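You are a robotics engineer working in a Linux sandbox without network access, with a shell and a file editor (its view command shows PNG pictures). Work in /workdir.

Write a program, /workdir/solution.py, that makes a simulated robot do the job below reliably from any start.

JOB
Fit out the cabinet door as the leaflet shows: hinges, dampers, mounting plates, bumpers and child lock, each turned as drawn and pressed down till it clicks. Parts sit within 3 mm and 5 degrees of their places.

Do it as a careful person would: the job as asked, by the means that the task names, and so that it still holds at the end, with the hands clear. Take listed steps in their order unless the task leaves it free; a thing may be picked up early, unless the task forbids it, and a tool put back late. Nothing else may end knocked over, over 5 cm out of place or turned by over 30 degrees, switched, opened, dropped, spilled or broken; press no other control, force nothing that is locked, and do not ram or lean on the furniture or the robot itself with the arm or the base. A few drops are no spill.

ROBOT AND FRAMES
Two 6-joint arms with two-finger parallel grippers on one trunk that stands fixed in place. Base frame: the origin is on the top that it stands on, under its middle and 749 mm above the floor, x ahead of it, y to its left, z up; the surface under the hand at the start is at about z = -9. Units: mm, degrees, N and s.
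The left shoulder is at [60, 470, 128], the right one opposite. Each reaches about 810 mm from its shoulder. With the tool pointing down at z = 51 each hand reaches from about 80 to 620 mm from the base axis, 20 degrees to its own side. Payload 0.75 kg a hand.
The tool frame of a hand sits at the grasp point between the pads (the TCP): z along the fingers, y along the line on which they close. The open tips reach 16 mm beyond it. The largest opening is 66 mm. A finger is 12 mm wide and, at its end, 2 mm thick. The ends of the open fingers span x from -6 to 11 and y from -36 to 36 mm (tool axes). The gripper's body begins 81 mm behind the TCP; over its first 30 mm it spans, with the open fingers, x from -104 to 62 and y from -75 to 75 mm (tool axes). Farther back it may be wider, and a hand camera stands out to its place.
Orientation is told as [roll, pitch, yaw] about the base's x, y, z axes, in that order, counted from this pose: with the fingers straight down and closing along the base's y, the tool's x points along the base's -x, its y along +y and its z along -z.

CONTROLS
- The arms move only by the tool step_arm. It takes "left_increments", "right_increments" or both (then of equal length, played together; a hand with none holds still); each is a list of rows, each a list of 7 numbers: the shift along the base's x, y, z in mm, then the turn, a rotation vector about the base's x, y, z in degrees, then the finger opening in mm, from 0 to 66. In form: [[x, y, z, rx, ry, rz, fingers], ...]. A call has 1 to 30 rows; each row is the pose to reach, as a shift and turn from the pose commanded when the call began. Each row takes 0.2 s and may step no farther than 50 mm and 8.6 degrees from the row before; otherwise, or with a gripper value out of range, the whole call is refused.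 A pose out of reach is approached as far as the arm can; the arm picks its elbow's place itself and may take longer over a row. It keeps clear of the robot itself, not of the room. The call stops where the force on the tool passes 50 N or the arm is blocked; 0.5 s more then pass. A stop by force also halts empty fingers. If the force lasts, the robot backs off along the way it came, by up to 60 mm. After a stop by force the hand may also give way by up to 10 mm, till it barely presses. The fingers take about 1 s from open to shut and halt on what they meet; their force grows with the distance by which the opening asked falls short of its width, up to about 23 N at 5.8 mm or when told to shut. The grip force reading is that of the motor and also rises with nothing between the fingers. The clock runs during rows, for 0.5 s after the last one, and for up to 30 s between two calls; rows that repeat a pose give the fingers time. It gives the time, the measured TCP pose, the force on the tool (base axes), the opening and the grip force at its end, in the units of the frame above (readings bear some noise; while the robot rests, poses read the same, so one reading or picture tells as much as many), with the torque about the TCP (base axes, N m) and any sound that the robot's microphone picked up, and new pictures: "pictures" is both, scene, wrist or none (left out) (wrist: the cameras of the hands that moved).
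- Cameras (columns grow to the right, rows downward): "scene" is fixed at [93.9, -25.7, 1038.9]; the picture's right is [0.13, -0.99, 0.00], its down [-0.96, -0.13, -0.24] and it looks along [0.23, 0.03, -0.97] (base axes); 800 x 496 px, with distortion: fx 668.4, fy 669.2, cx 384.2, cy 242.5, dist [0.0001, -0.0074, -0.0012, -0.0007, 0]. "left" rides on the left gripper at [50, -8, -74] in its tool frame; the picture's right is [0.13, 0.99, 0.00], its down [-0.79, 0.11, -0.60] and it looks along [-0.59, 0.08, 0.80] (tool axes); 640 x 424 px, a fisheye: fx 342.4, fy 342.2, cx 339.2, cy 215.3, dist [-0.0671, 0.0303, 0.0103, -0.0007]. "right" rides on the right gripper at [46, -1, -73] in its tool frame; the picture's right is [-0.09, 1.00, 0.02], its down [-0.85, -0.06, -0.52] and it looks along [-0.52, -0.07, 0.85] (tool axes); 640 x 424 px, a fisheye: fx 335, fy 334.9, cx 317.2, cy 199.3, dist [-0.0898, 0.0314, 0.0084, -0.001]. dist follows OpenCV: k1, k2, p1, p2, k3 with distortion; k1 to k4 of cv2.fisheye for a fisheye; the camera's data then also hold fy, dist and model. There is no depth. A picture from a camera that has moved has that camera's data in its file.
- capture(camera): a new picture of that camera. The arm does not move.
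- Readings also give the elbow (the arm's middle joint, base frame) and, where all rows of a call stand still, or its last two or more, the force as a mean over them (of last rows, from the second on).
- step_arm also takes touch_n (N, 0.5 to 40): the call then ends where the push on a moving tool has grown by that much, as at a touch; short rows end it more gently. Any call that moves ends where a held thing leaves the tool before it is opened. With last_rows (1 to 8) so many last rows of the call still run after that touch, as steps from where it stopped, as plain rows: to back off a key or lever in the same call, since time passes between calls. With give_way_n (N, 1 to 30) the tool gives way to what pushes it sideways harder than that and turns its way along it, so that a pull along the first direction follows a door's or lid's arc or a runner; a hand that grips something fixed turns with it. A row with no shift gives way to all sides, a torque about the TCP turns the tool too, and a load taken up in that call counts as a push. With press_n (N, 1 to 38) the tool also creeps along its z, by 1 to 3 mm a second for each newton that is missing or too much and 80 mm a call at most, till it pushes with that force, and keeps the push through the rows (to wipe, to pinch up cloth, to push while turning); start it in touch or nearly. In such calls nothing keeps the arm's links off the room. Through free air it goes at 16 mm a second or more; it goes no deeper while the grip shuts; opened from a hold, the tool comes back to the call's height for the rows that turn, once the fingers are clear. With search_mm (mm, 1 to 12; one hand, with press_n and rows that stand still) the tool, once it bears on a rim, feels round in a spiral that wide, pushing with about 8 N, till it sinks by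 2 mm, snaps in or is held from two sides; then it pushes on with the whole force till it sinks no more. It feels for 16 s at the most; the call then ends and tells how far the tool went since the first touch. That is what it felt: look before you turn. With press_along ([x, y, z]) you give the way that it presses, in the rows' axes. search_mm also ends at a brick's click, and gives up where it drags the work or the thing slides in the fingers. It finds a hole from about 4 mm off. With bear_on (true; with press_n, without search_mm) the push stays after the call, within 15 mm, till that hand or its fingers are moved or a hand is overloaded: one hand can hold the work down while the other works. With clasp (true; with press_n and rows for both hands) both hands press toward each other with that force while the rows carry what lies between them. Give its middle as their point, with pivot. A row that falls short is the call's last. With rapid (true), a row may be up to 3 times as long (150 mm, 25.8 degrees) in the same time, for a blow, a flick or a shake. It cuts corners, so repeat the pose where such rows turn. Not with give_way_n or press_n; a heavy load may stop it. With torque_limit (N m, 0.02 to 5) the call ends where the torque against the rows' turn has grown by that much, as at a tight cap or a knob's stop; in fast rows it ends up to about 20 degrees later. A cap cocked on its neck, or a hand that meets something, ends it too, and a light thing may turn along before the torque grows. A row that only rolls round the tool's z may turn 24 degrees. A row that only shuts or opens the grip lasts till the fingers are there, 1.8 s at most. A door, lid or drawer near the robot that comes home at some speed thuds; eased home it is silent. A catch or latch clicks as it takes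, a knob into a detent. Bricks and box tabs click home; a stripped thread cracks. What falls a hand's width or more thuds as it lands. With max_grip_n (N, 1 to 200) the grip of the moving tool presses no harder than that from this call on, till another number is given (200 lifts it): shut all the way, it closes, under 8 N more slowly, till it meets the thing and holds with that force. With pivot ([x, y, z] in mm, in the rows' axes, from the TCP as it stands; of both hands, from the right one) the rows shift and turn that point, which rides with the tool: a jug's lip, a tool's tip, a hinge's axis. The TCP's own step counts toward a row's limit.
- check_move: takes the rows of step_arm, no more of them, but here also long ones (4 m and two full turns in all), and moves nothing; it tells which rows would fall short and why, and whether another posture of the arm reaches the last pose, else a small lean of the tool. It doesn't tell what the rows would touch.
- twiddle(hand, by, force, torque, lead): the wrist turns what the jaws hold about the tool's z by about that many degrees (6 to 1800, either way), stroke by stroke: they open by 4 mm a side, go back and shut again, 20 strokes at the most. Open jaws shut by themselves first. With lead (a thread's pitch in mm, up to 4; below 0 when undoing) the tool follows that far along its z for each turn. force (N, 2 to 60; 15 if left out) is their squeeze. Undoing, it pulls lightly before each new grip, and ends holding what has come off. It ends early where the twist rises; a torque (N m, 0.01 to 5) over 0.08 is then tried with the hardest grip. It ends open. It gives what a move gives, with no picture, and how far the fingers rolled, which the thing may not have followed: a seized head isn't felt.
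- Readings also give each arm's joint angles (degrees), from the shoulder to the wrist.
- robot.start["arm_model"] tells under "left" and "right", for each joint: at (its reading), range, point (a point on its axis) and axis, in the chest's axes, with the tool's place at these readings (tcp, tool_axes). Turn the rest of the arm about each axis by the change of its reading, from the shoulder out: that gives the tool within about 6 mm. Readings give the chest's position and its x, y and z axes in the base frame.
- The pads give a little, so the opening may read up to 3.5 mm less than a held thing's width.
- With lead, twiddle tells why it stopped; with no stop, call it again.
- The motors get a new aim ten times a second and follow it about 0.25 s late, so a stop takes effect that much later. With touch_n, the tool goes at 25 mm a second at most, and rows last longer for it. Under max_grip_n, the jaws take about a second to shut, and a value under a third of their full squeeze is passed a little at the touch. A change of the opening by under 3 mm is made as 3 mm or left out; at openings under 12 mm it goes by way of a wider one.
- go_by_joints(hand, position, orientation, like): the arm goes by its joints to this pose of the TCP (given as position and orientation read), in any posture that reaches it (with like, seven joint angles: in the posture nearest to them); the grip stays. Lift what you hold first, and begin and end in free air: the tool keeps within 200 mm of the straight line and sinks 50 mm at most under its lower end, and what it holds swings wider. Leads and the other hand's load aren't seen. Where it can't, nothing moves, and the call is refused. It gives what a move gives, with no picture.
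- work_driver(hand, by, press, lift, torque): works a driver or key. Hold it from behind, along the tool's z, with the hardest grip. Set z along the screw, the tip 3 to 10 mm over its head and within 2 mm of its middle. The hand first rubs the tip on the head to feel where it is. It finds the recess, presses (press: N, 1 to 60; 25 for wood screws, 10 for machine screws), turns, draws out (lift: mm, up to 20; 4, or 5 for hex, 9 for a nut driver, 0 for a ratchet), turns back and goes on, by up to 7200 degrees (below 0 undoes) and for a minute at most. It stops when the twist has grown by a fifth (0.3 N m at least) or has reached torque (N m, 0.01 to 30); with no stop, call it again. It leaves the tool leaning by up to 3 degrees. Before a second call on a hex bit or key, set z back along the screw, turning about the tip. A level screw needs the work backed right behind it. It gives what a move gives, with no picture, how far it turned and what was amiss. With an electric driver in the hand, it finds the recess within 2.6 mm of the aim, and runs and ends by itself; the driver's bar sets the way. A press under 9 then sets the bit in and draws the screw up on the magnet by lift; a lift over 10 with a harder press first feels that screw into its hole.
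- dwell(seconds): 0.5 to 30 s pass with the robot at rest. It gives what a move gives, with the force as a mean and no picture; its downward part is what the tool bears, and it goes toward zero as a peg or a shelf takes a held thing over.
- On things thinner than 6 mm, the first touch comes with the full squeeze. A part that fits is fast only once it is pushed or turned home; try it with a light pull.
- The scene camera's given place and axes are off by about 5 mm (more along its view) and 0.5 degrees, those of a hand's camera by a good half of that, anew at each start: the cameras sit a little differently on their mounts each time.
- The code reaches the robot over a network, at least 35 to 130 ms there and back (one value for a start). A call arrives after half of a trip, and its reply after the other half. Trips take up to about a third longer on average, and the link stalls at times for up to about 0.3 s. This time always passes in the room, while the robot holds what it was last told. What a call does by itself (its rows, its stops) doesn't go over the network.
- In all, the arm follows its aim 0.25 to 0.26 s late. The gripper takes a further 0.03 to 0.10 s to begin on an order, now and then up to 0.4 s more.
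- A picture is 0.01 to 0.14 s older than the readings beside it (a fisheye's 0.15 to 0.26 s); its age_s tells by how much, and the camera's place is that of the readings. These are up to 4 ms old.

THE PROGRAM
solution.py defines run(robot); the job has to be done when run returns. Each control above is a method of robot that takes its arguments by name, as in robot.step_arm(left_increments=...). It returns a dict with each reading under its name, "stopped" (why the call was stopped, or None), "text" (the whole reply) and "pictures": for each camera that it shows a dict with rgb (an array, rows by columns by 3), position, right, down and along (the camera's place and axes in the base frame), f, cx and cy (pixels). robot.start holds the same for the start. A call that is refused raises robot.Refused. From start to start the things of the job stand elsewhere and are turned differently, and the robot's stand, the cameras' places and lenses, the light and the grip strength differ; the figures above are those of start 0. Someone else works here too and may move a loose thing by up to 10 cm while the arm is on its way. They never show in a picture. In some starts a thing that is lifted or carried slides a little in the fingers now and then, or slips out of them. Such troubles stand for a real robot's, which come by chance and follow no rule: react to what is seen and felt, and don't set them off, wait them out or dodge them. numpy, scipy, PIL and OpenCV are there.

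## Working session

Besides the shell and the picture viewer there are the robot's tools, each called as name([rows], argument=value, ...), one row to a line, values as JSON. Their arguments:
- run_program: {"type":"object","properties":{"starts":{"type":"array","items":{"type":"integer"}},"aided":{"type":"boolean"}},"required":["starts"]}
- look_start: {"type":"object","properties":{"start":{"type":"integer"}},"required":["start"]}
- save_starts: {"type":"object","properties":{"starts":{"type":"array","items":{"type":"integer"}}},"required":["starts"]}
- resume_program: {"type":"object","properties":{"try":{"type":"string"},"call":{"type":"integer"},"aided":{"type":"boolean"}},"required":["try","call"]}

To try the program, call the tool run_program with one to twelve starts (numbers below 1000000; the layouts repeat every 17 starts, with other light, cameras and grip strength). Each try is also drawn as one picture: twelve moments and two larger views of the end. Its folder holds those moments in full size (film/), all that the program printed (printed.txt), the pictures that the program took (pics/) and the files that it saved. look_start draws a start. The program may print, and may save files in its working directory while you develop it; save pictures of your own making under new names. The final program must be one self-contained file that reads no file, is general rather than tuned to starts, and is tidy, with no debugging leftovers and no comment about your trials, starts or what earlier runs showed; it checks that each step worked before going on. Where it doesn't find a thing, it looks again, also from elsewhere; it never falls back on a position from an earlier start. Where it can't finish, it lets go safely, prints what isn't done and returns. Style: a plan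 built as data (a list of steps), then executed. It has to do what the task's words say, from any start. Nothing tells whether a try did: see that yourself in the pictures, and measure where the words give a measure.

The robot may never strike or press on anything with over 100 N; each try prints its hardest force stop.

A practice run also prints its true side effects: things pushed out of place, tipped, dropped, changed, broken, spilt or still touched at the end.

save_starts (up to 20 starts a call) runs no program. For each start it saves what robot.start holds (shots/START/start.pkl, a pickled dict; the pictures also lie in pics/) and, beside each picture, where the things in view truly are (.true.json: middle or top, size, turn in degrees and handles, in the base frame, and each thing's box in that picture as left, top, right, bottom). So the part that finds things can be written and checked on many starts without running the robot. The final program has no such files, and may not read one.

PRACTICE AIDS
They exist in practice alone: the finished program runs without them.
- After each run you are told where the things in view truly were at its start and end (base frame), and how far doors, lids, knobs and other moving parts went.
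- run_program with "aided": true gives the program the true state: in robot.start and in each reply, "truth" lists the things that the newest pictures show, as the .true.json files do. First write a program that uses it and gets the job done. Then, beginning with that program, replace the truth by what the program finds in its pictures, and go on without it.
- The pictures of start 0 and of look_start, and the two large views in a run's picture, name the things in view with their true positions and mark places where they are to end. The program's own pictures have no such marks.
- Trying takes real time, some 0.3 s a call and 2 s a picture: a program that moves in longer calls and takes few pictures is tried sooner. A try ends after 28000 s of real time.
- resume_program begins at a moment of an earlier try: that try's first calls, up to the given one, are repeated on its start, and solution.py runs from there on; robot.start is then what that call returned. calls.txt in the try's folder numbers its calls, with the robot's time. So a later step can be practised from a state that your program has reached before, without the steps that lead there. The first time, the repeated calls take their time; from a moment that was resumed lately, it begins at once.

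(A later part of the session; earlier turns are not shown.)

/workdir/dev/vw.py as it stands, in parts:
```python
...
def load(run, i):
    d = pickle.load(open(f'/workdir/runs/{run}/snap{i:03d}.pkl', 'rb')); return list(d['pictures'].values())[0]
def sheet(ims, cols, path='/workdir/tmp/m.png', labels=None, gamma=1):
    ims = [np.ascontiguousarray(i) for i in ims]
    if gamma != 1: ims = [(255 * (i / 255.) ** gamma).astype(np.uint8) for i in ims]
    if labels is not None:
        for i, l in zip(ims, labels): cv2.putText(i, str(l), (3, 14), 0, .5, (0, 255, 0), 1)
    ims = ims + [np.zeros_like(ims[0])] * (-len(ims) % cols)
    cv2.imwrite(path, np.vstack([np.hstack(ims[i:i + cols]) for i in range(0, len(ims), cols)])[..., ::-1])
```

View /workdir/tmp/m.png

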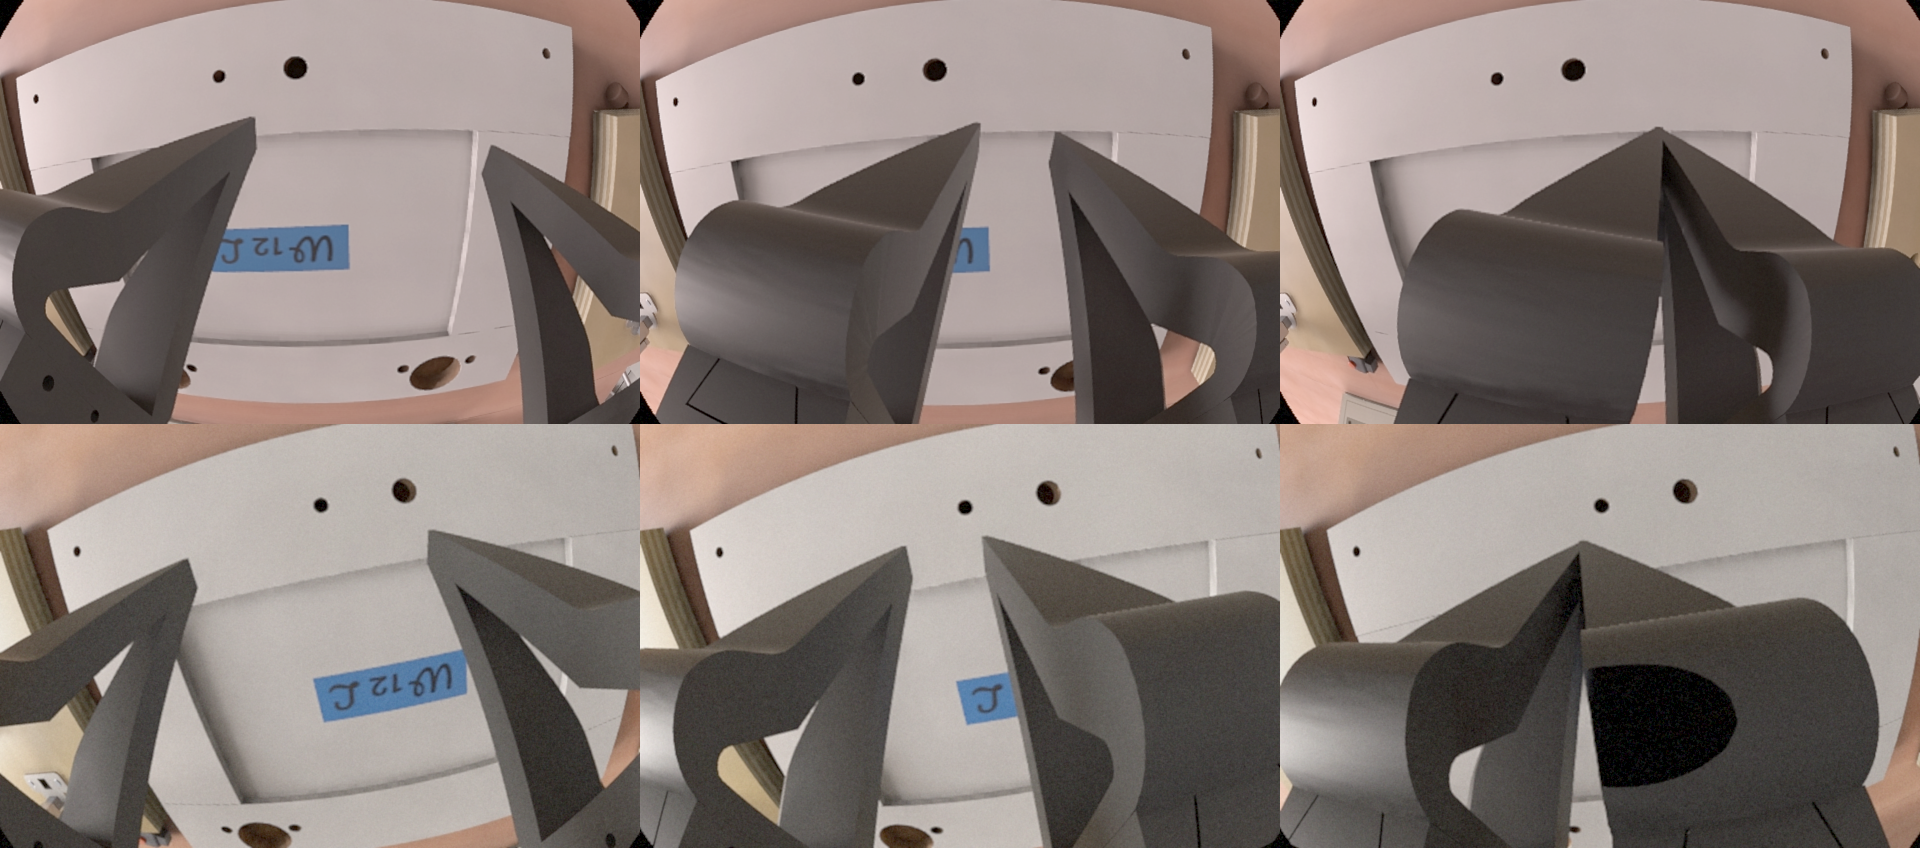

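```bash
mkdir -p /workdir/src && cd /workdir
cat > src/10_geometry.py <<'EOF'
import itertools
from dataclasses import dataclass, field

import cv2
import numpy as np
from scipy.spatial import ConvexHull
from scipy.spatial.transform import Rotation

# ---------------------------------------------------------------- geometry

X, Y, Z = np.eye(3)


def unit(v):
    return v / np.maximum(np.linalg.norm(v, axis=-1, keepdims=True), 1e-12)


def turn(axis, degrees):
    """Rotation matrix about an axis."""
    return cv2.Rodrigues(np.asarray(axis, float) * np.radians(degrees))[0]


def rotvec(rotation):
    """Rotation vector, in radians."""
    return Rotation.from_matrix(rotation).as_rotvec()


def angle(a, b):
    """Degrees between two directions."""
    return np.degrees(np.arccos(np.clip(unit(a) @ unit(b), -1, 1)))


def pose(rotation=None, position=(0, 0, 0)):
    result = np.eye(4)
    if rotation is not None:
        result[:3, :3] = rotation
    result[:3, 3] = position
    return result


def inverse(T):
    return pose(T[:3, :3].T, -T[:3, :3].T @ T[:3, 3])


def apply(T, points):
    return np.asarray(points, float) @ T[:3, :3].T + T[:3, 3]


def shifted(T, offset):
    return pose(T[:3, :3], T[:3, 3] + offset)


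def nudged(T, step):
    """T shifted (mm) and turned (radians) along its own axes."""
    return T @ pose(cv2.Rodrigues(np.asarray(step[3:6], float))[0], step[:3])


def offset_of(T, base):
    """The step that nudges base into T."""
    relative = inverse(base) @ T
    return np.r_[relative[:3, 3], rotvec(relative[:3, :3])]


def apart(A, B):
    """Millimetres and degrees between two poses."""
    step = offset_of(A, B)
    return np.linalg.norm(step[:3]), np.degrees(np.linalg.norm(step[3:]))


def heading(T):
    return np.degrees(np.arctan2(T[1, 0], T[0, 0]))


def stiffness(mm, degrees, axes=np.eye(3)):
    """Information matrix of a pose known to so many mm and degrees along the rows of axes."""
    weights = 1 / np.r_[np.ones(3) * mm, np.radians(np.ones(3) * degrees)] ** 2
    both = np.kron(np.eye(2), axes)
    return both.T @ np.diag(weights) @ both


EOF
cat > src/20_solids.py <<'EOF'
# ---------------------------------------------------------------- solids

class Solid:
    """A convex piece of a thing; bevel is the radius of its edges."""

    def __init__(self, points, material, bevel=0.0):
        self.hull = ConvexHull(np.asarray(points, float))
        self.points = self.hull.points[self.hull.vertices]
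        self.planes = np.unique(self.hull.equations.round(5), axis=0)
        self.material = material
        self.bevel = bevel

    def distance(self, points):
        """Lower bound of the distance to the solid, negative inside."""
        return (points @ self.planes[:, :3].T + self.planes[:, 3]).max(-1)

    def hides(self, points, eye, margin):
        """Whether the solid, grown by margin, lies between each point and the eye."""
        start = points @ self.planes[:, :3].T + self.planes[:, 3] - margin
        rate = (eye - points) @ self.planes[:, :3].T
        crossing = -start / np.where(abs(rate) < 1e-9, 1e-9, rate)
        enter = np.where(rate <= -1e-9, crossing, 0).max(1)
        leave = np.where(rate > -1e-9, crossing, 1).min(1)
        return leave > enter

    def edges(self):
        """Ends and adjoining face normals of each edge."""
        hull = self.hull
        for face, neighbours in enumerate(hull.neighbors):
            for corner, other in enumerate(neighbours):
                first, second = hull.equations[[face, other], :3]
                if other > face and first @ second < 0.9999:
                    yield (*hull.points[np.delete(hull.simplices[face], corner)], first, second)


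def box(x, y, z, material, bevel=0.0, chamfer=0.0):
    low, high = np.array([sorted(x), sorted(y), sorted(z)], float).T
    insets = chamfer * (1 - np.eye(3))
    corners = [c for inset in insets for c in itertools.product(*zip(low + inset, high - inset))]
    return Solid(np.unique(corners, axis=0), material, bevel)


def circle(centre, radius, normal=Z, count=32):
    a = np.linspace(0, 2 * np.pi, count, endpoint=False)[:, None]
    return np.asarray(centre, float) + radius * (np.cos(a) * X + np.sin(a) * np.cross(normal, X))


def rectangle(x, y, z):
    return np.array([(x[0], y[0], z), (x[1], y[0], z), (x[1], y[1], z), (x[0], y[1], z)], float)


def rod(start, end, radius, material, bevel=0.0, chamfer=0.0):
    """A cylinder, chamfered at its end."""
    start, end = np.array(start, float), np.array(end, float)
    axis = unit(end - start)
    count = 32 if radius > 6 else 16
    rings = [(start, radius), (end - chamfer * axis, radius), (end, radius - chamfer)]
    points = np.vstack([circle(centre, r, axis, count) for centre, r in rings])
    return Solid(np.unique(points.round(6), axis=0), material, bevel)


class Shape:
    """Convex solids and flat marks (outline, normal, material), sampled along their edges."""

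    def __init__(self, solids, marks=(), spacing=1.0, scale=1.0):
        self.solids = [Solid(s.points * scale, s.material, s.bevel * scale) for s in solids]
        self.marks = [(loop * scale, normal, material) for loop, normal, material in marks]
        self.corners = np.vstack([s.points for s in self.solids])
        self.centre = (self.corners.min(0) + self.corners.max(0)) / 2
        self.radius = np.linalg.norm(self.corners - self.centre, axis=1).max()
        samples = [self._exposed(solid, spacing) for solid in self.solids]
        for loop, normal, _ in self.marks:
            sides = [(a, b, normal, normal) for a, b in zip(loop, np.roll(loop, -1, axis=0))]
            samples.append(self._sample(sides, spacing, 0.0))
        table = np.vstack(samples)
        self.points, self.tangents, self.first, self.second = (table[:, i:i + 3] for i in (0, 3, 6, 9))
        self.lengths, self.bevels = table[:, 12], table[:, 13]
        bend = (self.first * self.second).sum(1)
        self.flat = bend > 0.99999
        self.sharp = self.flat | (bend < 0.8)

    @staticmethod
    def _sample(edges, spacing, bevel):
        rows = []
        for a, b, first, second in edges:
            length = np.linalg.norm(b - a)
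            count = max(1, round(length / spacing))
            points = a + (np.arange(count)[:, None] + 0.5) / count * (b - a)
            common = np.r_[(b - a) / length, first, second, length / count, bevel]
            rows.append(np.c_[points, np.tile(common, (count, 1))])
        return np.vstack(rows)

    def _exposed(self, solid, spacing):
        """Edge samples of a solid, without those that are buried or run flush into another."""
        table = self._sample(solid.edges(), spacing, solid.bevel)
        points, first, second = table[:, :3], table[:, 6:9], table[:, 9:12]

        def buried(probes):
            inside = [other.distance(probes) < 0 for other in self.solids if other is not solid]
            return np.any(inside + [np.zeros(len(probes), bool)], axis=0)

        outer, one, two = (buried(points + 0.15 * unit(way)) for way in (first + second, first - second, second - first))
        crease = outer & (one != two)
        table[crease, 13] = 0
        return table[crease | ~(outer | one | two)]

    def distance(self, points):
        return np.min([solid.distance(points) for solid in self.solids], axis=0)

    def hides(self, points, eye, margin):
        return np.any([solid.hides(points, eye, margin) for solid in self.solids], axis=0)

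    def outline(self, eye):
        """Indices and places of the edge samples seen from eye, and which of them are contours."""
        sight = unit(eye - self.points)
        first, second = (sight * self.first).sum(1), (sight * self.second).sum(1)
        contour = (first > 0) != (second > 0)
        index = np.flatnonzero(contour | (self.sharp & (np.minimum(first, second) > 0.12)))
        index = index[~self.hides(self.points[index] + 0.4 * sight[index], eye, -0.04)]
        first, second = self.first[index], self.second[index]
        middle = (first + second) / (1 + (first * second).sum(1, keepdims=True))
        across = unit(np.cross(self.tangents[index], sight[index]))
        across *= np.sign((across * middle).sum(1, keepdims=True))
        outward = np.where(contour[index, None], across, unit(middle))
        return index, self.points[index] + self.bevels[index, None] * (outward - middle), contour[index]


EOF
cat > src/40_vision.py <<'EOF'
# ---------------------------------------------------------------- pictures

class View:
    """A fisheye picture with the camera's pose; screens are (shape, pose, margin) that block the sight."""

    def __init__(self, picture, camera, screens=()):
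        self.rgb = np.asarray(picture["rgb"])
        self.focal = np.array([picture["f"], picture["fy"]])
        self.middle = np.array([picture["cx"], picture["cy"]])
        self.distortion = np.r_[np.asarray(picture["dist"], float)[3::-1], 1]
        self.camera = camera
        self.screens = list(screens)
        self.smooth = cv2.GaussianBlur(self.rgb.astype(np.float32), (0, 0), 0.7)
        self.grain = 0.3 + 1.5 * np.median(abs(self.rgb - self.smooth))
        self.field = self._lit_field()

    def _lit_field(self):
        """The pixels inside the lens's image circle."""
        _, labels = cv2.connectedComponents((self.smooth.max(2) < 12).astype(np.uint8))
        corners = labels[[0, 0, -1, -1], [0, -1, 0, -1]]
        dark = np.isin(labels, corners[corners > 0]).astype(np.uint8)
        return cv2.dilate(dark, np.ones((21, 21), np.uint8)) == 0

    @property
    def eye(self):
        return self.camera[:3, 3]

    def project(self, points):
        local = (points - self.eye) @ self.camera[:3, :3]
        radius = np.maximum(np.hypot(local[..., 0], local[..., 1]), 1e-9)
        theta = np.minimum(np.arctan2(radius, local[..., 2]), 1.6)
        bent = theta * np.polyval(self.distortion, theta ** 2)
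        return self.middle + self.focal * local[..., :2] * (bent / radius)[..., None]

    def rays(self, pixels):
        flat = (np.asarray(pixels, float) - self.middle) / self.focal
        bent = theta = np.maximum(np.linalg.norm(flat, axis=-1, keepdims=True), 1e-9)
        for _ in range(8):
            theta = bent / np.polyval(self.distortion, theta ** 2)
        return np.concatenate([flat / bent * np.sin(theta), np.cos(theta)], -1) @ self.camera[:3, :3].T

    def on_plane(self, pixels, height):
        rays = self.rays(pixels)
        return self.eye + rays * (height - self.eye[2]) / np.minimum(rays[..., 2:], -1e-3)

    def sees(self, points, border=4):
        """Which points lie in the picture and behind no screen."""
        pixels = self.project(points).round().astype(int)
        size = np.array(self.field.shape[::-1])
        seen = ((pixels >= border) & (pixels < size - border)).all(1)
        seen[seen] = self.field[pixels[seen, 1], pixels[seen, 0]]
        for shape, T, margin in self.screens:
            back = inverse(T)
            seen[seen] = ~shape.hides(apply(back, points[seen]), apply(back, self.eye), margin)
        return seen

    def colours(self, pixels):
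        """Colours at a two-dimensional array of pixel positions."""
        return cv2.remap(self.smooth, pixels.astype(np.float32), None, cv2.INTER_LINEAR,
                         borderMode=cv2.BORDER_REPLICATE)


class Trace:
    """The visible edges of a shape in one view, and the picture's edges beside them."""

    def __init__(self, shape, T, view, reach):
        self.view = view
        index, points, contour = shape.outline(apply(inverse(T), view.eye))
        seen = view.sees(apply(T, points))
        self.index, self.points, self.contour = index[seen], points[seen], contour[seen]
        self.pixels = view.project(apply(T, self.points))
        along = view.project(apply(T, self.points + 0.1 * shape.tangents[self.index])) - self.pixels
        span = np.linalg.norm(along, axis=1) * 10 * shape.lengths[self.index]
        self.weights = np.minimum(span, 6) / 6 * np.where(self.contour | shape.flat[self.index], 1, 0.4)
        self.normals = unit(along)[:, ::-1] * (1, -1)
        if len(self.points):
            self._search(unit(along), int(reach))

    def _search(self, along, reach):
        """Finds the strongest edges on each sample's normal that run the way the model's does."""
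        steps = np.arange(-reach - 2, reach + 3)
        line = self.pixels[:, None] + steps[:, None] * self.normals[:, None]
        before, centre, after = (self.view.colours(line + side * along[:, None]) for side in (-1.5, 0, 1.5))
        profile = (before + centre + after) / 3
        across = np.linalg.norm(profile[:, 2:] - profile[:, :-2], axis=2) / 2
        lengthwise = np.linalg.norm(after - before, axis=2)[:, 2:-2] / 3
        left, peak, right = across[:, :-2], across[:, 1:-1], across[:, 2:]
        floor = 0.025 * profile[:, 2:-2].mean(2) + 0.8 * self.view.grain
        strength = peak ** 2 / (peak ** 2 + floor ** 2 + 4 * lengthwise ** 2) * ((peak >= left) & (peak > right))
        place = steps[2:-2] + np.clip(0.5 * (right - left) / np.maximum(2 * peak - left - right, 1e-6), -0.5, 0.5)
        best = np.argsort(-strength, axis=1)[:, :4]
        self.strengths = np.take_along_axis(strength, best, 1)
        self.places = np.take_along_axis(place, best, 1)

    def moved(self, T, growth=1.0):
        """Pixels by which each sample has moved along its normal at another pose and size."""
        return ((self.view.project(apply(T, self.points * growth)) - self.pixels) * self.normals).sum(1)

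    def match(self, moved, width):
        """Distance to each sample's best edge, and how well that edge agrees (0 to 1)."""
        errors = self.places - moved[:, None]
        merits = self.strengths / (1 + (errors / width) ** 2) ** 2
        rows, best = np.arange(len(errors)), merits.argmax(1)
        return errors[rows, best], merits[rows, best]

    def jacobian(self, T):
        """Motion of the samples for a nudge of the pose and for growth."""
        places = apply(T, self.points)
        slope = np.stack([((self.view.project(places + 0.05 * axis) - self.pixels) * self.normals).sum(1) / 0.05
                          for axis in T[:3, :3].T], 1)
        return np.c_[slope, np.cross(self.points, slope), (self.points * slope).sum(1)]


@dataclass
class Fit:
    pose: np.ndarray
    score: float = 0.0        # share of the visible edges that the pictures confirm
    support: float = 0.0      # amount of confirmed edge
    growth: float = 1.0
    information: np.ndarray = field(default_factory=lambda: np.zeros((7, 7)))


def fit_shape(shape, T, views, prior, reaches=(10, 6, 3, 2), anchor=None, size_spread=1e-6):
    """Moves a shape until its edges lie on those of the pictures; prior ties it to anchor."""
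    anchor = T if anchor is None else anchor
    tie = np.zeros((7, 7))
    tie[:6, :6], tie[6, 6] = prior, size_spread ** -2
    growth = 1.0
    for reach in reaches:
        traces = [t for t in (Trace(shape, T, view, reach) for view in views) if len(t.points)]
        if not traces:
            return Fit(T)
        slopes = np.vstack([trace.jacobian(T) for trace in traces])
        weights = np.concatenate([trace.weights for trace in traces])
        for width in np.maximum(reach * np.array([1.0, 0.8, 0.6, 0.5]), 1.5):
            errors, merits = np.hstack([t.match(t.moved(T, growth), width) for t in traces])
            weighted = slopes.T * (weights * merits / (0.4 * width) ** 2)
            information = weighted @ slopes
            away = np.r_[offset_of(T, anchor), growth - 1]
            step = np.linalg.solve(information + tie, weighted @ errors - tie @ away)
            T, growth = nudged(T, step), growth + step[6]
    support = weights @ np.concatenate([t.match(t.moved(T, growth), 2.0)[1] for t in traces])
    return Fit(T, support / (weights.sum() + 1), support, growth, information)


EOF
cat > dev/lib.py <<'EOF'
import glob, pickle, json, time, sys
for _f in sorted(glob.glob('/workdir/src/*.py')):
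    exec(compile(open(_f).read(), _f, 'exec'))
from vw import sheet
np.set_printoptions(precision=2, suppress=True, linewidth=170)
def snap(run, i): return pickle.load(open(f'/workdir/runs/{run}/snap{i:03d}.pkl', 'rb'))
def campose(c): 
    return pose(Rotation.from_matrix(np.array([c['right'], c['down'], c['along']]).T).as_matrix(), c['position'])
def ortho(v, T, x, y, res=2):
    U, V = np.meshgrid(np.arange(x[0], x[1], 1 / res), np.arange(y[1], y[0], -1 / res))
    uv = v.project(apply(T, np.stack([U, V, 0 * U], -1))).astype(np.float32)
    return cv2.remap(v.rgb, uv, None, cv2.INTER_CUBIC)
def overlay(v, items, n=400, around=None, half=None, gamma=.7):
    P = []
    for sh, T in items:
        idx, pts, c = sh.outline(apply(inverse(T), v.eye)); W = apply(T, pts); P.append(v.project(W[v.sees(W)]))
    if around is None:
        A = v.project(apply(items[0][1], items[0][0].corners))
        around = (A.min(0) + A.max(0)) / 2; half = half or (A.max(0) - A.min(0)).max() * .62
    k = n / (2 * half); M = np.array([[k, 0, n / 2 - k * around[0]], [0, k, n / 2 - k * around[1]]])
    im = cv2.warpAffine(v.rgb, M, (n, n), flags=cv2.INTER_CUBIC); im = (255 * (im / 255.) ** gamma).astype(np.uint8)
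    for p, col in zip(P, [(0, 255, 0), (0, 200, 255), (255, 255, 0), (255, 0, 255)] * 9):
        for q in p @ M[:, :2].T + M[:, 2]: cv2.circle(im, tuple(int(a) for a in (q * 16).round()), 8, col, -1, cv2.LINE_AA, 4)
    return im
def full(v, items, n=640): return overlay(v, items, n, (320, 212), 320)[int(n * 108 / 640):int(n * 532 / 640)]
EOF
cd dev; python3 -c "
from lib import *
import base0
# rectified door and boards from overhead scene cameras
ims=[]
for run,i in (('005_start14',2),('006_start11',2)):
  d=snap(run,i); c=d['pictures']['scene']
  for t in d['truth']:
    if 'bored' in t['name'] or 'second' in t['name']:
        s=t['size'][0]/(300 if 'bored' in t['name'] else 180)
        T=pose(turn(Z,t['yaw'])*s,t['centre'][:2]+[t['foot_top_z'][0]+22*s])
        U,V=np.meshgrid(np.arange(-170,170,.5),np.arange(135,-135,-.5))
        L=apply(inverse(campose(c)),apply(T,np.stack([U,V,0*U],-1)))
        uv=(L[...,:2]/L[...,2:]*c['f']+[c['cx'],c['cy']]).astype(np.float32)
        ims.append(cv2.remap(c['rgb'],uv,None,cv2.INTER_CUBIC))
sheet(ims,2,gamma=.7)
"
```

```text
(no output)
```

View /workdir/tmp/m.png

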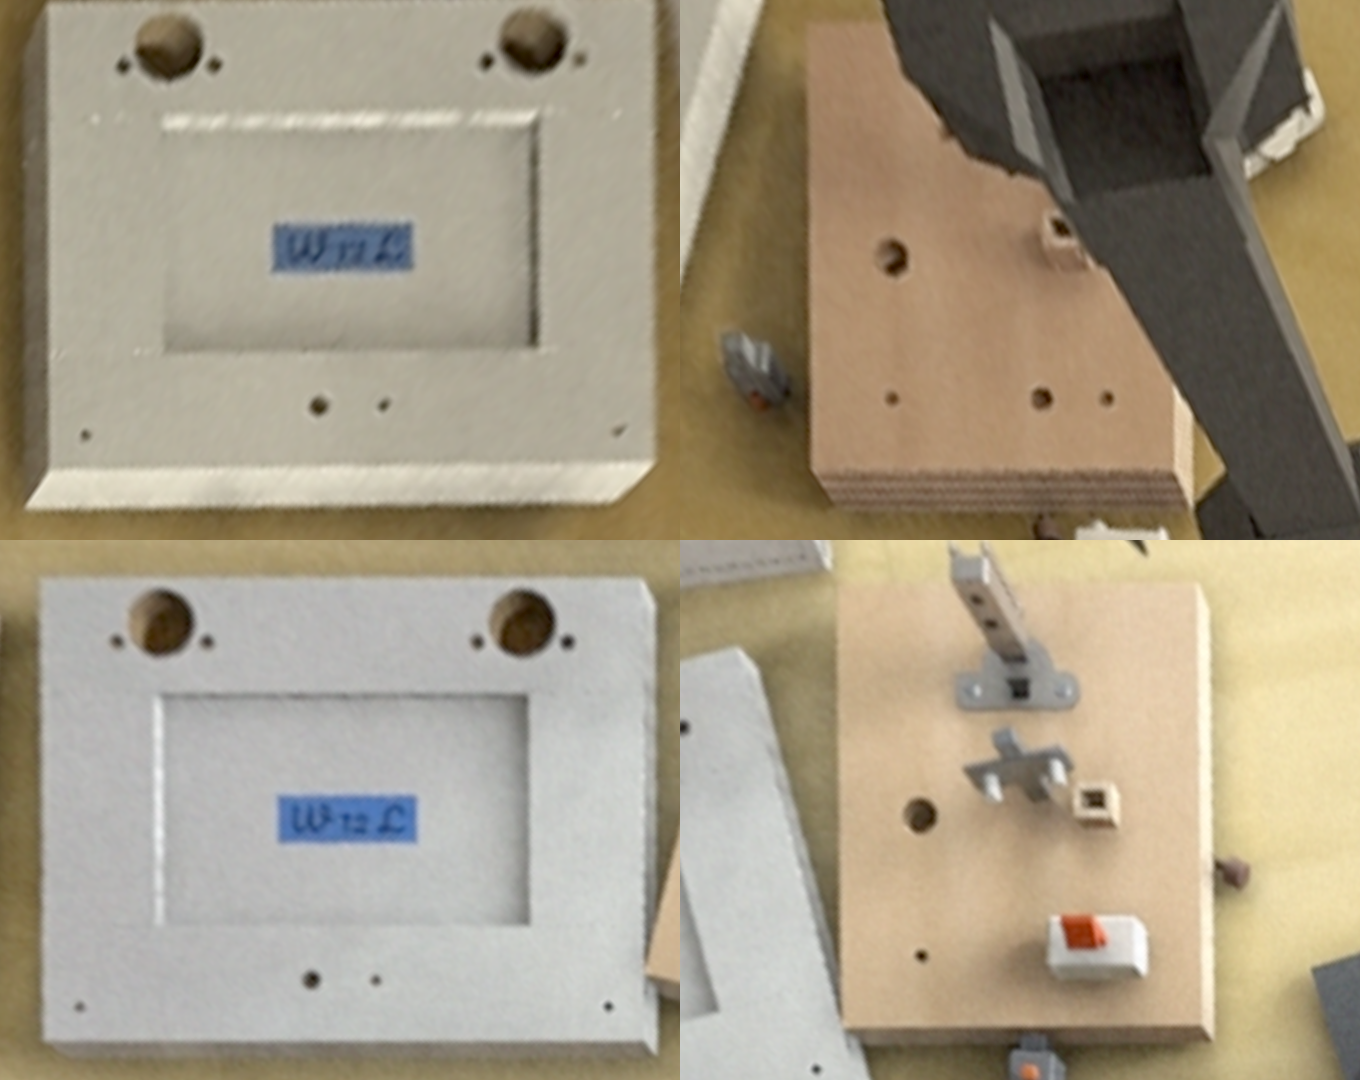

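```bash
cd /workdir/dev; cat >> lib.py <<'EOF'
def toolpose(st, h): return pose(Rotation.from_euler('xyz', st[h + '_orientation'], degrees=True).as_matrix() @ np.diag([-1., 1, -1]), st[h + '_position'])
def grid(im, x, y, res, step=10):
    for a in range(int(np.ceil(x[0] / step)) * step, x[1], step): cv2.line(im, (int((a - x[0]) * res), 0), (int((a - x[0]) * res), 9999), (0, 255, 0) if a == 0 else (90, 140, 90), 1)
    for a in range(int(np.ceil(y[0] / step)) * step, y[1], step): cv2.line(im, (0, int((y[1] - a) * res)), (9999, int((y[1] - a) * res)), (0, 255, 0) if a == 0 else (90, 140, 90), 1)
    return im
EOF
python3 -c "
from lib import *
ims=[]
for run,i,h in (('006_start9',63,'left'),('006_start9',130,'right'),('006_start11',63,'left'),('006_start11',130,'right')):
  d=snap(run,i); c=d['pictures'][h]; v=View(c,inverse(toolpose(d['state'],h))@campose(c))
  for y in (-33,33):
    ims.append(grid(ortho(v,pose(turn(X,90),(0,y,0)),(-40,40),(-70,30),4),(-40,40),(-70,30),4))
sheet(ims,4,gamma=.55)
im=cv2.imread('../shots/4/pics/000_scene.png'); cv2.imwrite('../tmp/m2.png',np.hstack([cv2.resize((255*(im[0:250,490:730]/255.)**.6).astype(np.uint8),None,fx=2.4,fy=2.4,interpolation=2),cv2.resize((255*(im[0:125,240:360]/255.)**.6).astype(np.uint8),None,fx=4.8,fy=4.8,interpolation=2)]))
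"
```

```text
(no output)
```

View /workdir/tmp/m.png

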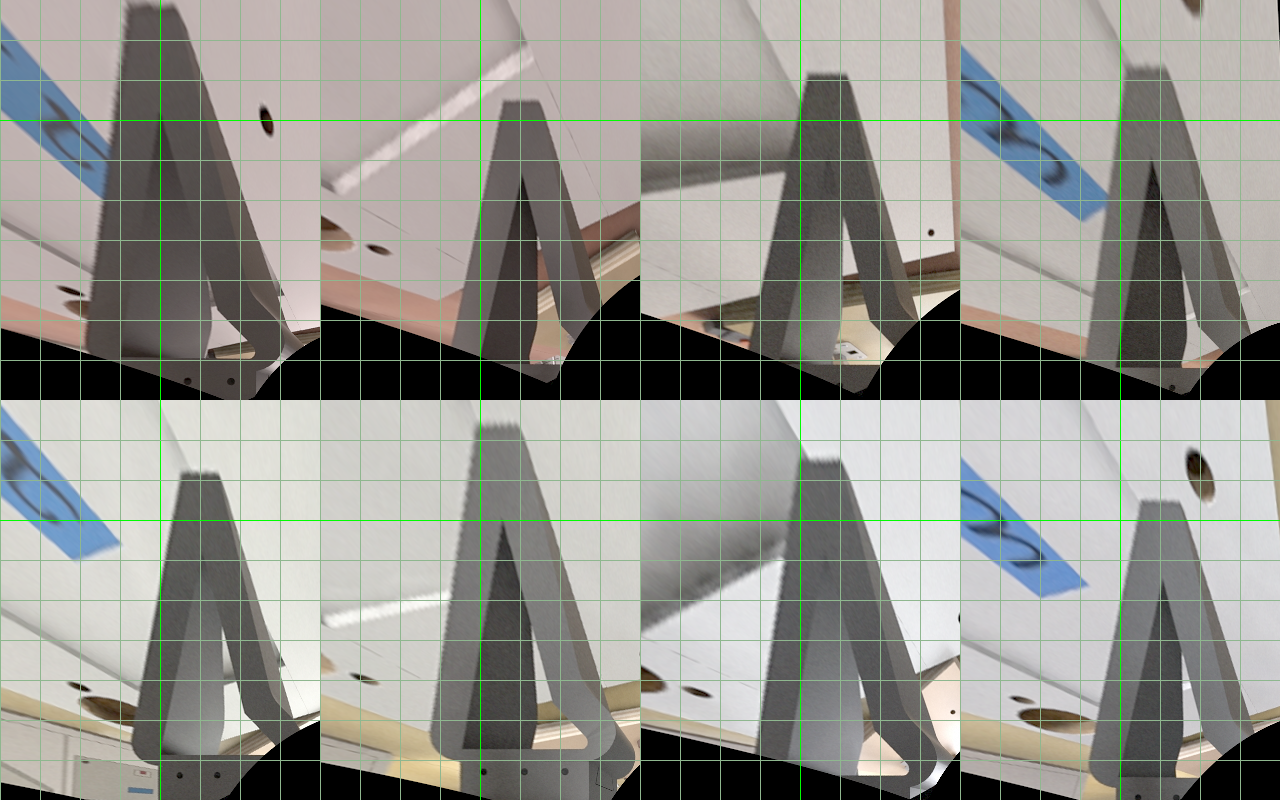

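View /workdir/tmp/m2.png

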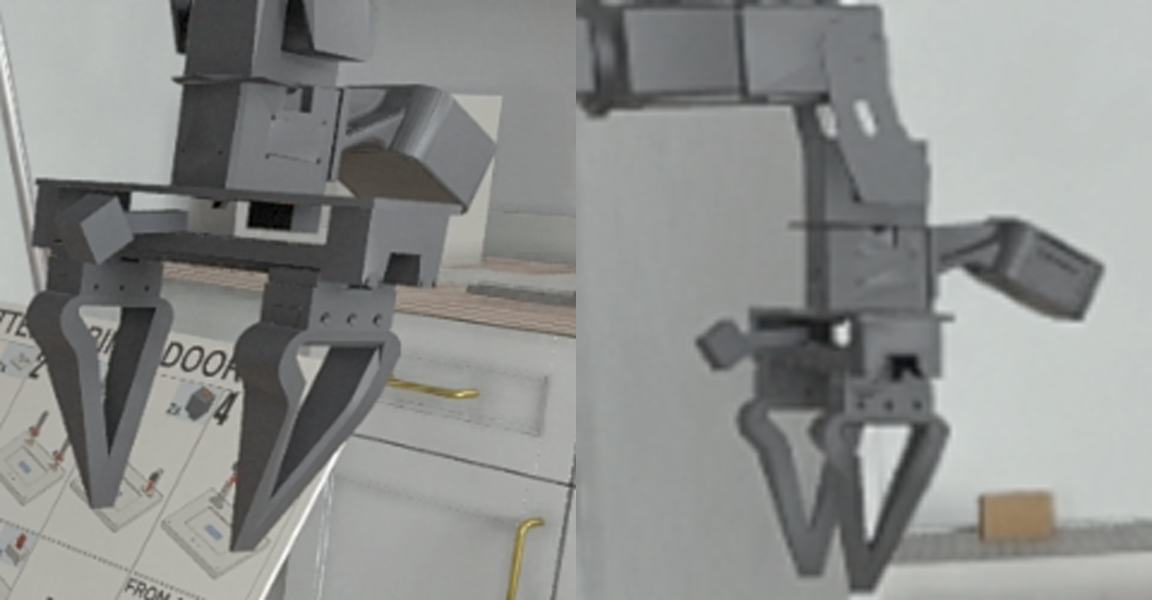

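```bash
cd /workdir/dev; cat > pfit.py <<'EOF'
from lib import *
from scipy.spatial import cKDTree
def param_fit(make, P, free, obs, reaches=(6,4,3,2,2), sig=2.0, verbose=True):
    """obs: list of dict(T, prior, anchor, items=[(key, view)]); make(P,key)->Shape. Joint fit of P and poses."""
    P = dict(P); P0 = dict(P); n = len(free)
    for reach in reaches:
        keys = {k for o in obs for k, _ in o['items']}
        base = {k: make(P, k) for k in keys}
        var = [{k: make({**P, f: P[f] + .1}, k) for k in keys} for f in free]
        H = np.eye(n) / sig ** 2; g = -np.array([P[f] - P0[f] for f in free]) / sig ** 2; keep = []; sc = []
        for o in obs:
            T = o['T']; Js = []; es = []; ws = []; w0 = []
            for k, v in o['items']:
                t = Trace(base[k], T, v, reach)
                if len(t.points) < 5: continue
                e, m = t.match(t.moved(T), max(1.5, reach * .7)); Jp = t.jacobian(T)[:, :6]; cols = []
                sh = base[k]; feat = lambda s: np.c_[s.points, 3 * unit(s.first + s.second)]
                for vs in var:
                    s2 = vs[k]
                    if not hasattr(s2, 'd'):
                        d, j = cKDTree(feat(s2)).query(feat(sh)); dd = s2.points[j] - sh.points
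                        dd -= s2.tangents[j] * (dd * s2.tangents[j]).sum(1, keepdims=True); dd[np.linalg.norm(dd, axis=1) > .3] = 0; s2.d = dd
                    cols.append((Jp[:, :3] * s2.d[t.index]).sum(1) / .1)
                Js.append(np.c_[Jp, np.array(cols).T]); es.append(e); ws.append(t.weights * m); w0.append(t.weights)
            if not Js: keep.append(None); continue
            J = np.vstack(Js); e = np.concatenate(es); w = np.concatenate(ws); o['score'] = w.sum() / np.concatenate(w0).sum(); sc.append(o['score'])
            A = (J.T * w) @ J; b = (J.T * w) @ e; A[:6, :6] += o['prior']; b[:6] -= o['prior'] @ offset_of(T, o['anchor'])
            Ai = np.linalg.inv(A[:6, :6]); H += A[6:, 6:] - A[6:, :6] @ Ai @ A[:6, 6:]; g += b[6:] - A[6:, :6] @ Ai @ b[:6]; keep.append((Ai, A[:6, 6:], b[:6]))
        d = np.linalg.solve(H, g)
        for f, x in zip(free, d): P[f] += x
        for o, k in zip(obs, keep):
            if k: o['T'] = nudged(o['T'], k[0] @ (k[2] - k[1] @ d))
    sd = np.sqrt(np.diag(np.linalg.inv(H)))
    if verbose: print('score %.3f' % np.mean(sc), ' '.join(f'{f}={P[f]:.2f}({s:.2f})' for f, s in zip(free, sd)))
    return P
def finger_shape(P, gap):
    S = []
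    for s in (-1, 1):
        pts = [(x, s * (gap / 2 + P['g'] + y), P['zt']) for x in (P['x0'], P['x1']) for y in (0, P['t'])] + [(x, s * (gap / 2 + P['g2'] + y), -42) for x in (P['x2'], P['x3']) for y in (0, P['w'])]
        S.append(Solid(pts, 'black'))
    sh = Shape(S, spacing=1.); sh.lengths[sh.points[:, 2] < -38] = 0
    return sh
EOF
cat > f1.py <<'EOF'
from pfit import *
P=dict(g=0,g2=0,zt=16,x0=-1,x1=9,t=1.5,x2=-13,x3=25,w=15)
obs=[]
for run in ('006_start4','006_start9','006_start11'):
  for h,i0 in (('left',63),('right',130)):
    it=[]
    for j,g in enumerate((66,50,35,20)):
        d=snap(run,i0+j); c=d['pictures'][h]; it.append((g,View(c,inverse(toolpose(d['state'],h))@campose(c))))
    pr=stiffness(3,.4)
    fits=[fit_shape(finger_shape(P,66),pose(None,(dx,dy,0)),[it[0][1]],pr,(20,12,6,3),anchor=np.eye(4)) for dx in (-3,0,3) for dy in (-3,0,3)]
    f=max(fits,key=lambda f:f.score)
    obs.append(dict(T=f.pose,prior=pr,anchor=np.eye(4),items=it))
P=param_fit(finger_shape,P,[k for k in P if k!='zt'],obs,(12,10,8,6,4,3,2,2))
for o in obs: s=offset_of(o['T'],np.eye(4)); print(s[:3],np.degrees(s[3:]),o['score'])
sheet([full(o['items'][j][1],[(finger_shape(P,o['items'][j][0]),o['T'])]) for o in obs[2:4] for j in (0,3)],2)
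EOF
python3 f1.py
```

```text
score 0.795 g=-0.03(0.03) g2=5.72(0.05) x0=1.75(0.78) x1=11.72(0.78) t=1.76(0.11) x2=-19.09(0.79) x3=23.02(0.78) w=21.65(0.11)
[-0.87  1.38  3.64] [-0.1   0.1   0.23] 0.8338472348302441
[-5.51 -1.31  1.74] [ 0.04  0.18 -0.46] 0.7696680687419122
[-0.99  4.27 -2.37] [-0.1   0.15 -0.44] 0.8031549930002738
[-0.18 -0.38 -3.74] [-0.12 -0.09 -0.5 ] 0.7858294721395747
[ 0.65 -2.04  1.27] [ 0.19 -0.43  0.16] 0.8145860893836305
[ 1.09  1.71 -6.43] [-0.21  0.03 -0.05] 0.7612445739598752
```

View /workdir/tmp/m.png

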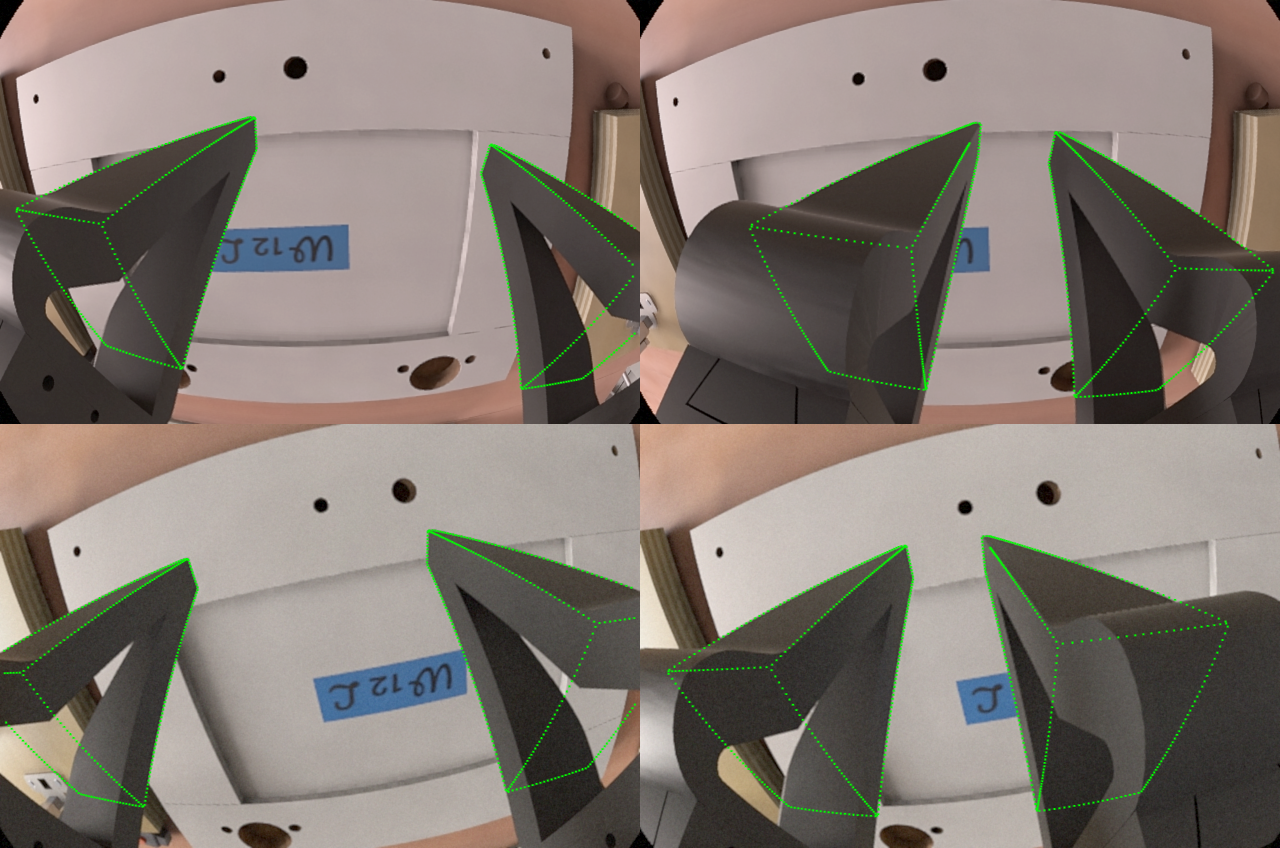

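```bash
cd /workdir/dev; cat > f2.py <<'EOF'
from pfit import *
P=dict(g=0,g2=5.72,zt=16,x0=1.75,x1=11.72,t=1.76,x2=-19.09,x3=23.02,w=21.65)
sh=finger_shape(P,66); R=[]
for f in glob.glob('../shots/*/start.pkl'):
  d=pickle.load(open(f,'rb'))
  for h in ('left','right'):
    c=d['pictures'][h]; v=View(c,inverse(toolpose(d,h))@campose(c))
    fits=[fit_shape(sh,pose(None,(dx,dy,0)),[v],stiffness(4,.5),(20,12,6,3,2),anchor=np.eye(4)) for dx in (-4,0,4) for dy in (-4,0,4)]
    f=max(fits,key=lambda f:f.score); s=offset_of(f.pose,np.eye(4)); R.append(np.r_[s[:3],np.degrees(s[3:]),f.score])
R=np.array(R); print(np.sort(R[:,6])); print(R.mean(0),R.std(0),np.abs(R).max(0))
EOF
python3 f2.py
cat > ../src/30_models.py <<'EOF'
def fingers(gap):
    """The tapering ends of both fingers in the tool frame."""
    solids = []
    for side in (-1, 1):
        end = [(x, side * (gap / 2 + y), 16) for x in (1.0, 11.0) for y in (0, 1.8)]
        root = [(x, side * (gap / 2 + y), -42) for x in (-19.8, 22.3) for y in (5.7, 27.4)]
        solids.append(Solid(end + root, "black"))
    return solids


def finger_roots(gap):
    solids = []
    for side in (-1, 1):
        rings = [(-42, -19.8, 22.3, 5.7, 27.4), (-51, -23.2, 30.5, 6.6, 31.5), (-66, -25, 33, 8.0, 34)]
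        solids.append(Solid([(x, side * (gap / 2 + y), z) for z, x0, x1, y0, y1 in rings
                             for x in (x0, x1) for y in (y0, y1)], "black"))
    return solids


EOF
cat >> pfit.py <<'EOF'
DP=dict(H=21,rx=93,ry=58,rd=6,cx=90,cy=92.5,cr=17.5,dx=22.5,dy=83,dr=4,bx=132,by=-98,br=2.5,lx=16,ly=-85,l1=5,l2=2.5,tx0=-35,tx1=35,ty0=-16,ty1=8,W=115)
def door_shape(P,s):
    g=type('G',(),P); H=g.H
    S=[box((-150,150),(-g.W,g.W),(0,H-g.rd),'white')]
    for k in (-1,1): S+=[box((-150,150),(k*g.ry,k*g.W),(H-g.rd,H),'white'),box((k*g.rx,k*150),(-g.ry,g.ry),(H-g.rd,H),'white')]
    holes=[(-g.lx,g.ly,g.l1),(g.lx,g.ly,g.l2)]
    for k in (-1,1): holes+=[(k*g.cx,g.cy,g.cr),(k*g.cx-g.dx,g.dy,g.dr),(k*g.cx+g.dx,g.dy,g.dr),(k*g.bx,g.by,g.br)]
    M=[(circle((x,y,H),r,count=32 if r>6 else 16),Z,'hole') for x,y,r in holes]+[(rectangle((g.tx0,g.tx1),(g.ty0,g.ty1),H-g.rd),Z,'blue')]
    return Shape(S,M,4.,s)
SCREEN=Shape(fingers(66)+finger_roots(66),spacing=10)
def mount_of(d,h,gap=66):
    c=d['pictures'][h]; M=inverse(toolpose(d.get('state',d),h))@campose(c); v=View(c,M)
    sh=Shape(fingers(gap)); sh.lengths[sh.points[:,2]<-38]=0
    f=max([fit_shape(sh,pose(None,(dx,dy,0)),[v],stiffness(4,.4),(20,12,6,3,2),anchor=np.eye(4)) for dx in (-4,0,4) for dy in (-4,0,4)],key=lambda f:f.score)
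    return inverse(f.pose)@M
def coarse(sh,T,v,span=40,step=2):
    """best image shift -> pose turned about the eye"""
    t=Trace(sh,T,v,int(span*1.42)); g=np.arange(-span,span+1,step); D=np.array(np.meshgrid(g,g)).reshape(2,-1).T
    sc=[t.weights@t.match(t.normals@d,4.)[1] for d in D]; d=D[np.argmax(sc)]
    m=t.pixels.mean(0); a,b=v.rays(m),v.rays(m+d); R=cv2.Rodrigues(np.cross(a,b))[0]
    return pose(R,v.eye-R@v.eye)@T
EOF
cat > f3.py <<'EOF'
from pfit import *
obs=[]
for run in ('006_start4','006_start9','006_start11'):
  t=[t for t in snap(run,2)['truth'] if 'bored' in t['name']][0]; s=round((t['size'][0]+t['size'][1])/530,4)
  T=pose(turn(Z,t['yaw']),t['centre'][:2]+[t['centre'][2]-10.5*s]); sh=door_shape(DP,s)
  for h,i0 in (('left',3),('right',70)):
    M=mount_of(snap(run,i0+60),h)
    for i in range(i0,i0+60):
        d=snap(run,i); c=d['pictures'][h]; C=campose(c); v=View(c,C,[(SCREEN,C@inverse(M),1.)])
        try: f=fit_shape(sh,coarse(sh,T,v),[v],stiffness(20,5),(16,12,8,6,4,3),anchor=T)
        except Exception as e: continue
        v.smooth=v.smooth; 
        obs.append(dict(T=f.pose,prior=stiffness(20,5),anchor=T,items=[(s,v)],score=f.score,run=run,h=h,i=i,M=M,state=d['state']))
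    print(run,h,np.sort([o['score'] for o in obs[-60:]])[::5])
good=[o for o in obs if o['score']>.45]
P=param_fit(door_shape,DP,list(DP),good[::2],(5,3,2,2))
out=[]
for o in good:
    s,v=o['items'][0]; f=fit_shape(door_shape(P,s),o['T'],[v],o['prior'],(4,3,2),anchor=o['anchor'])
    out.append({**{k:o[k] for k in ('run','h','i','M','state','anchor')},'fit':(f.pose,f.score,f.information),'C':v.camera,'s':s})
pickle.dump(out,open('../tmp/doorobs.pkl','wb'))
sheet([full(o['items'][0][1],[(door_shape(P,o['items'][0][0]),o['T'])]) for o in good[::2][::45][:4]],2)
EOF
time python3 f3.py
```

```text
[0.69 0.73 0.8  0.81 0.82 0.82 0.83 0.83 0.83 0.83 0.83 0.84 0.84 0.84 0.84 0.84 0.84 0.85 0.85 0.85 0.85 0.85 0.85 0.85 0.86 0.86 0.86 0.86 0.86 0.86 0.86 0.86 0.87
 0.87 0.87 0.87 0.87 0.87 0.88 0.88 0.88 0.88 0.88 0.88 0.88 0.88 0.88 0.88 0.89 0.89 0.9  0.91]
[-2.57 -0.13 -1.04  0.17 -0.04  0.09  0.85] [2.25 1.79 2.86 0.24 0.18 0.42 0.04] [6.26 4.39 8.53 1.02 0.54 1.97 0.91]
006_start4 left [0.68 0.71 0.74 0.76 0.77 0.78 0.79 0.79 0.8  0.8  0.81 0.83]
006_start4 right [0.39 0.69 0.75 0.76 0.78 0.79 0.8  0.81 0.81 0.82 0.83 0.85]
006_start9 left [0.65 0.71 0.73 0.74 0.76 0.77 0.77 0.78 0.79 0.79 0.8  0.83]
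006_start9 right [0.64 0.68 0.71 0.73 0.74 0.75 0.76 0.77 0.77 0.78 0.79 0.81]
006_start11 left [0.65 0.71 0.75 0.76 0.77 0.78 0.79 0.79 0.81 0.82 0.83 0.85]
006_start11 right [0.44 0.7  0.73 0.74 0.75 0.77 0.78 0.79 0.8  0.81 0.81 0.83]
score 0.855 H=18.43(0.21) rx=93.14(0.02) ry=58.05(0.01) rd=5.19(0.02) cx=89.93(0.02) cy=92.38(0.02) cr=17.18(0.01) dx=22.48(0.03) dy=82.93(0.03) dr=3.61(0.02) bx=131.88(0.07) by=-97.94(0.07) br=2.31(0.05) lx=16.00(0.03) ly=-84.96(0.03) l1=4.68(0.03) l2=2.60(0.03) tx0=-35.05(0.03) tx1=34.93(0.03) ty0=-13.94(0.02) ty1=9.98(0.02) W=114.99(0.02)
real	0m48.212s
user	0m46.929s
sys	0m1.439s
```

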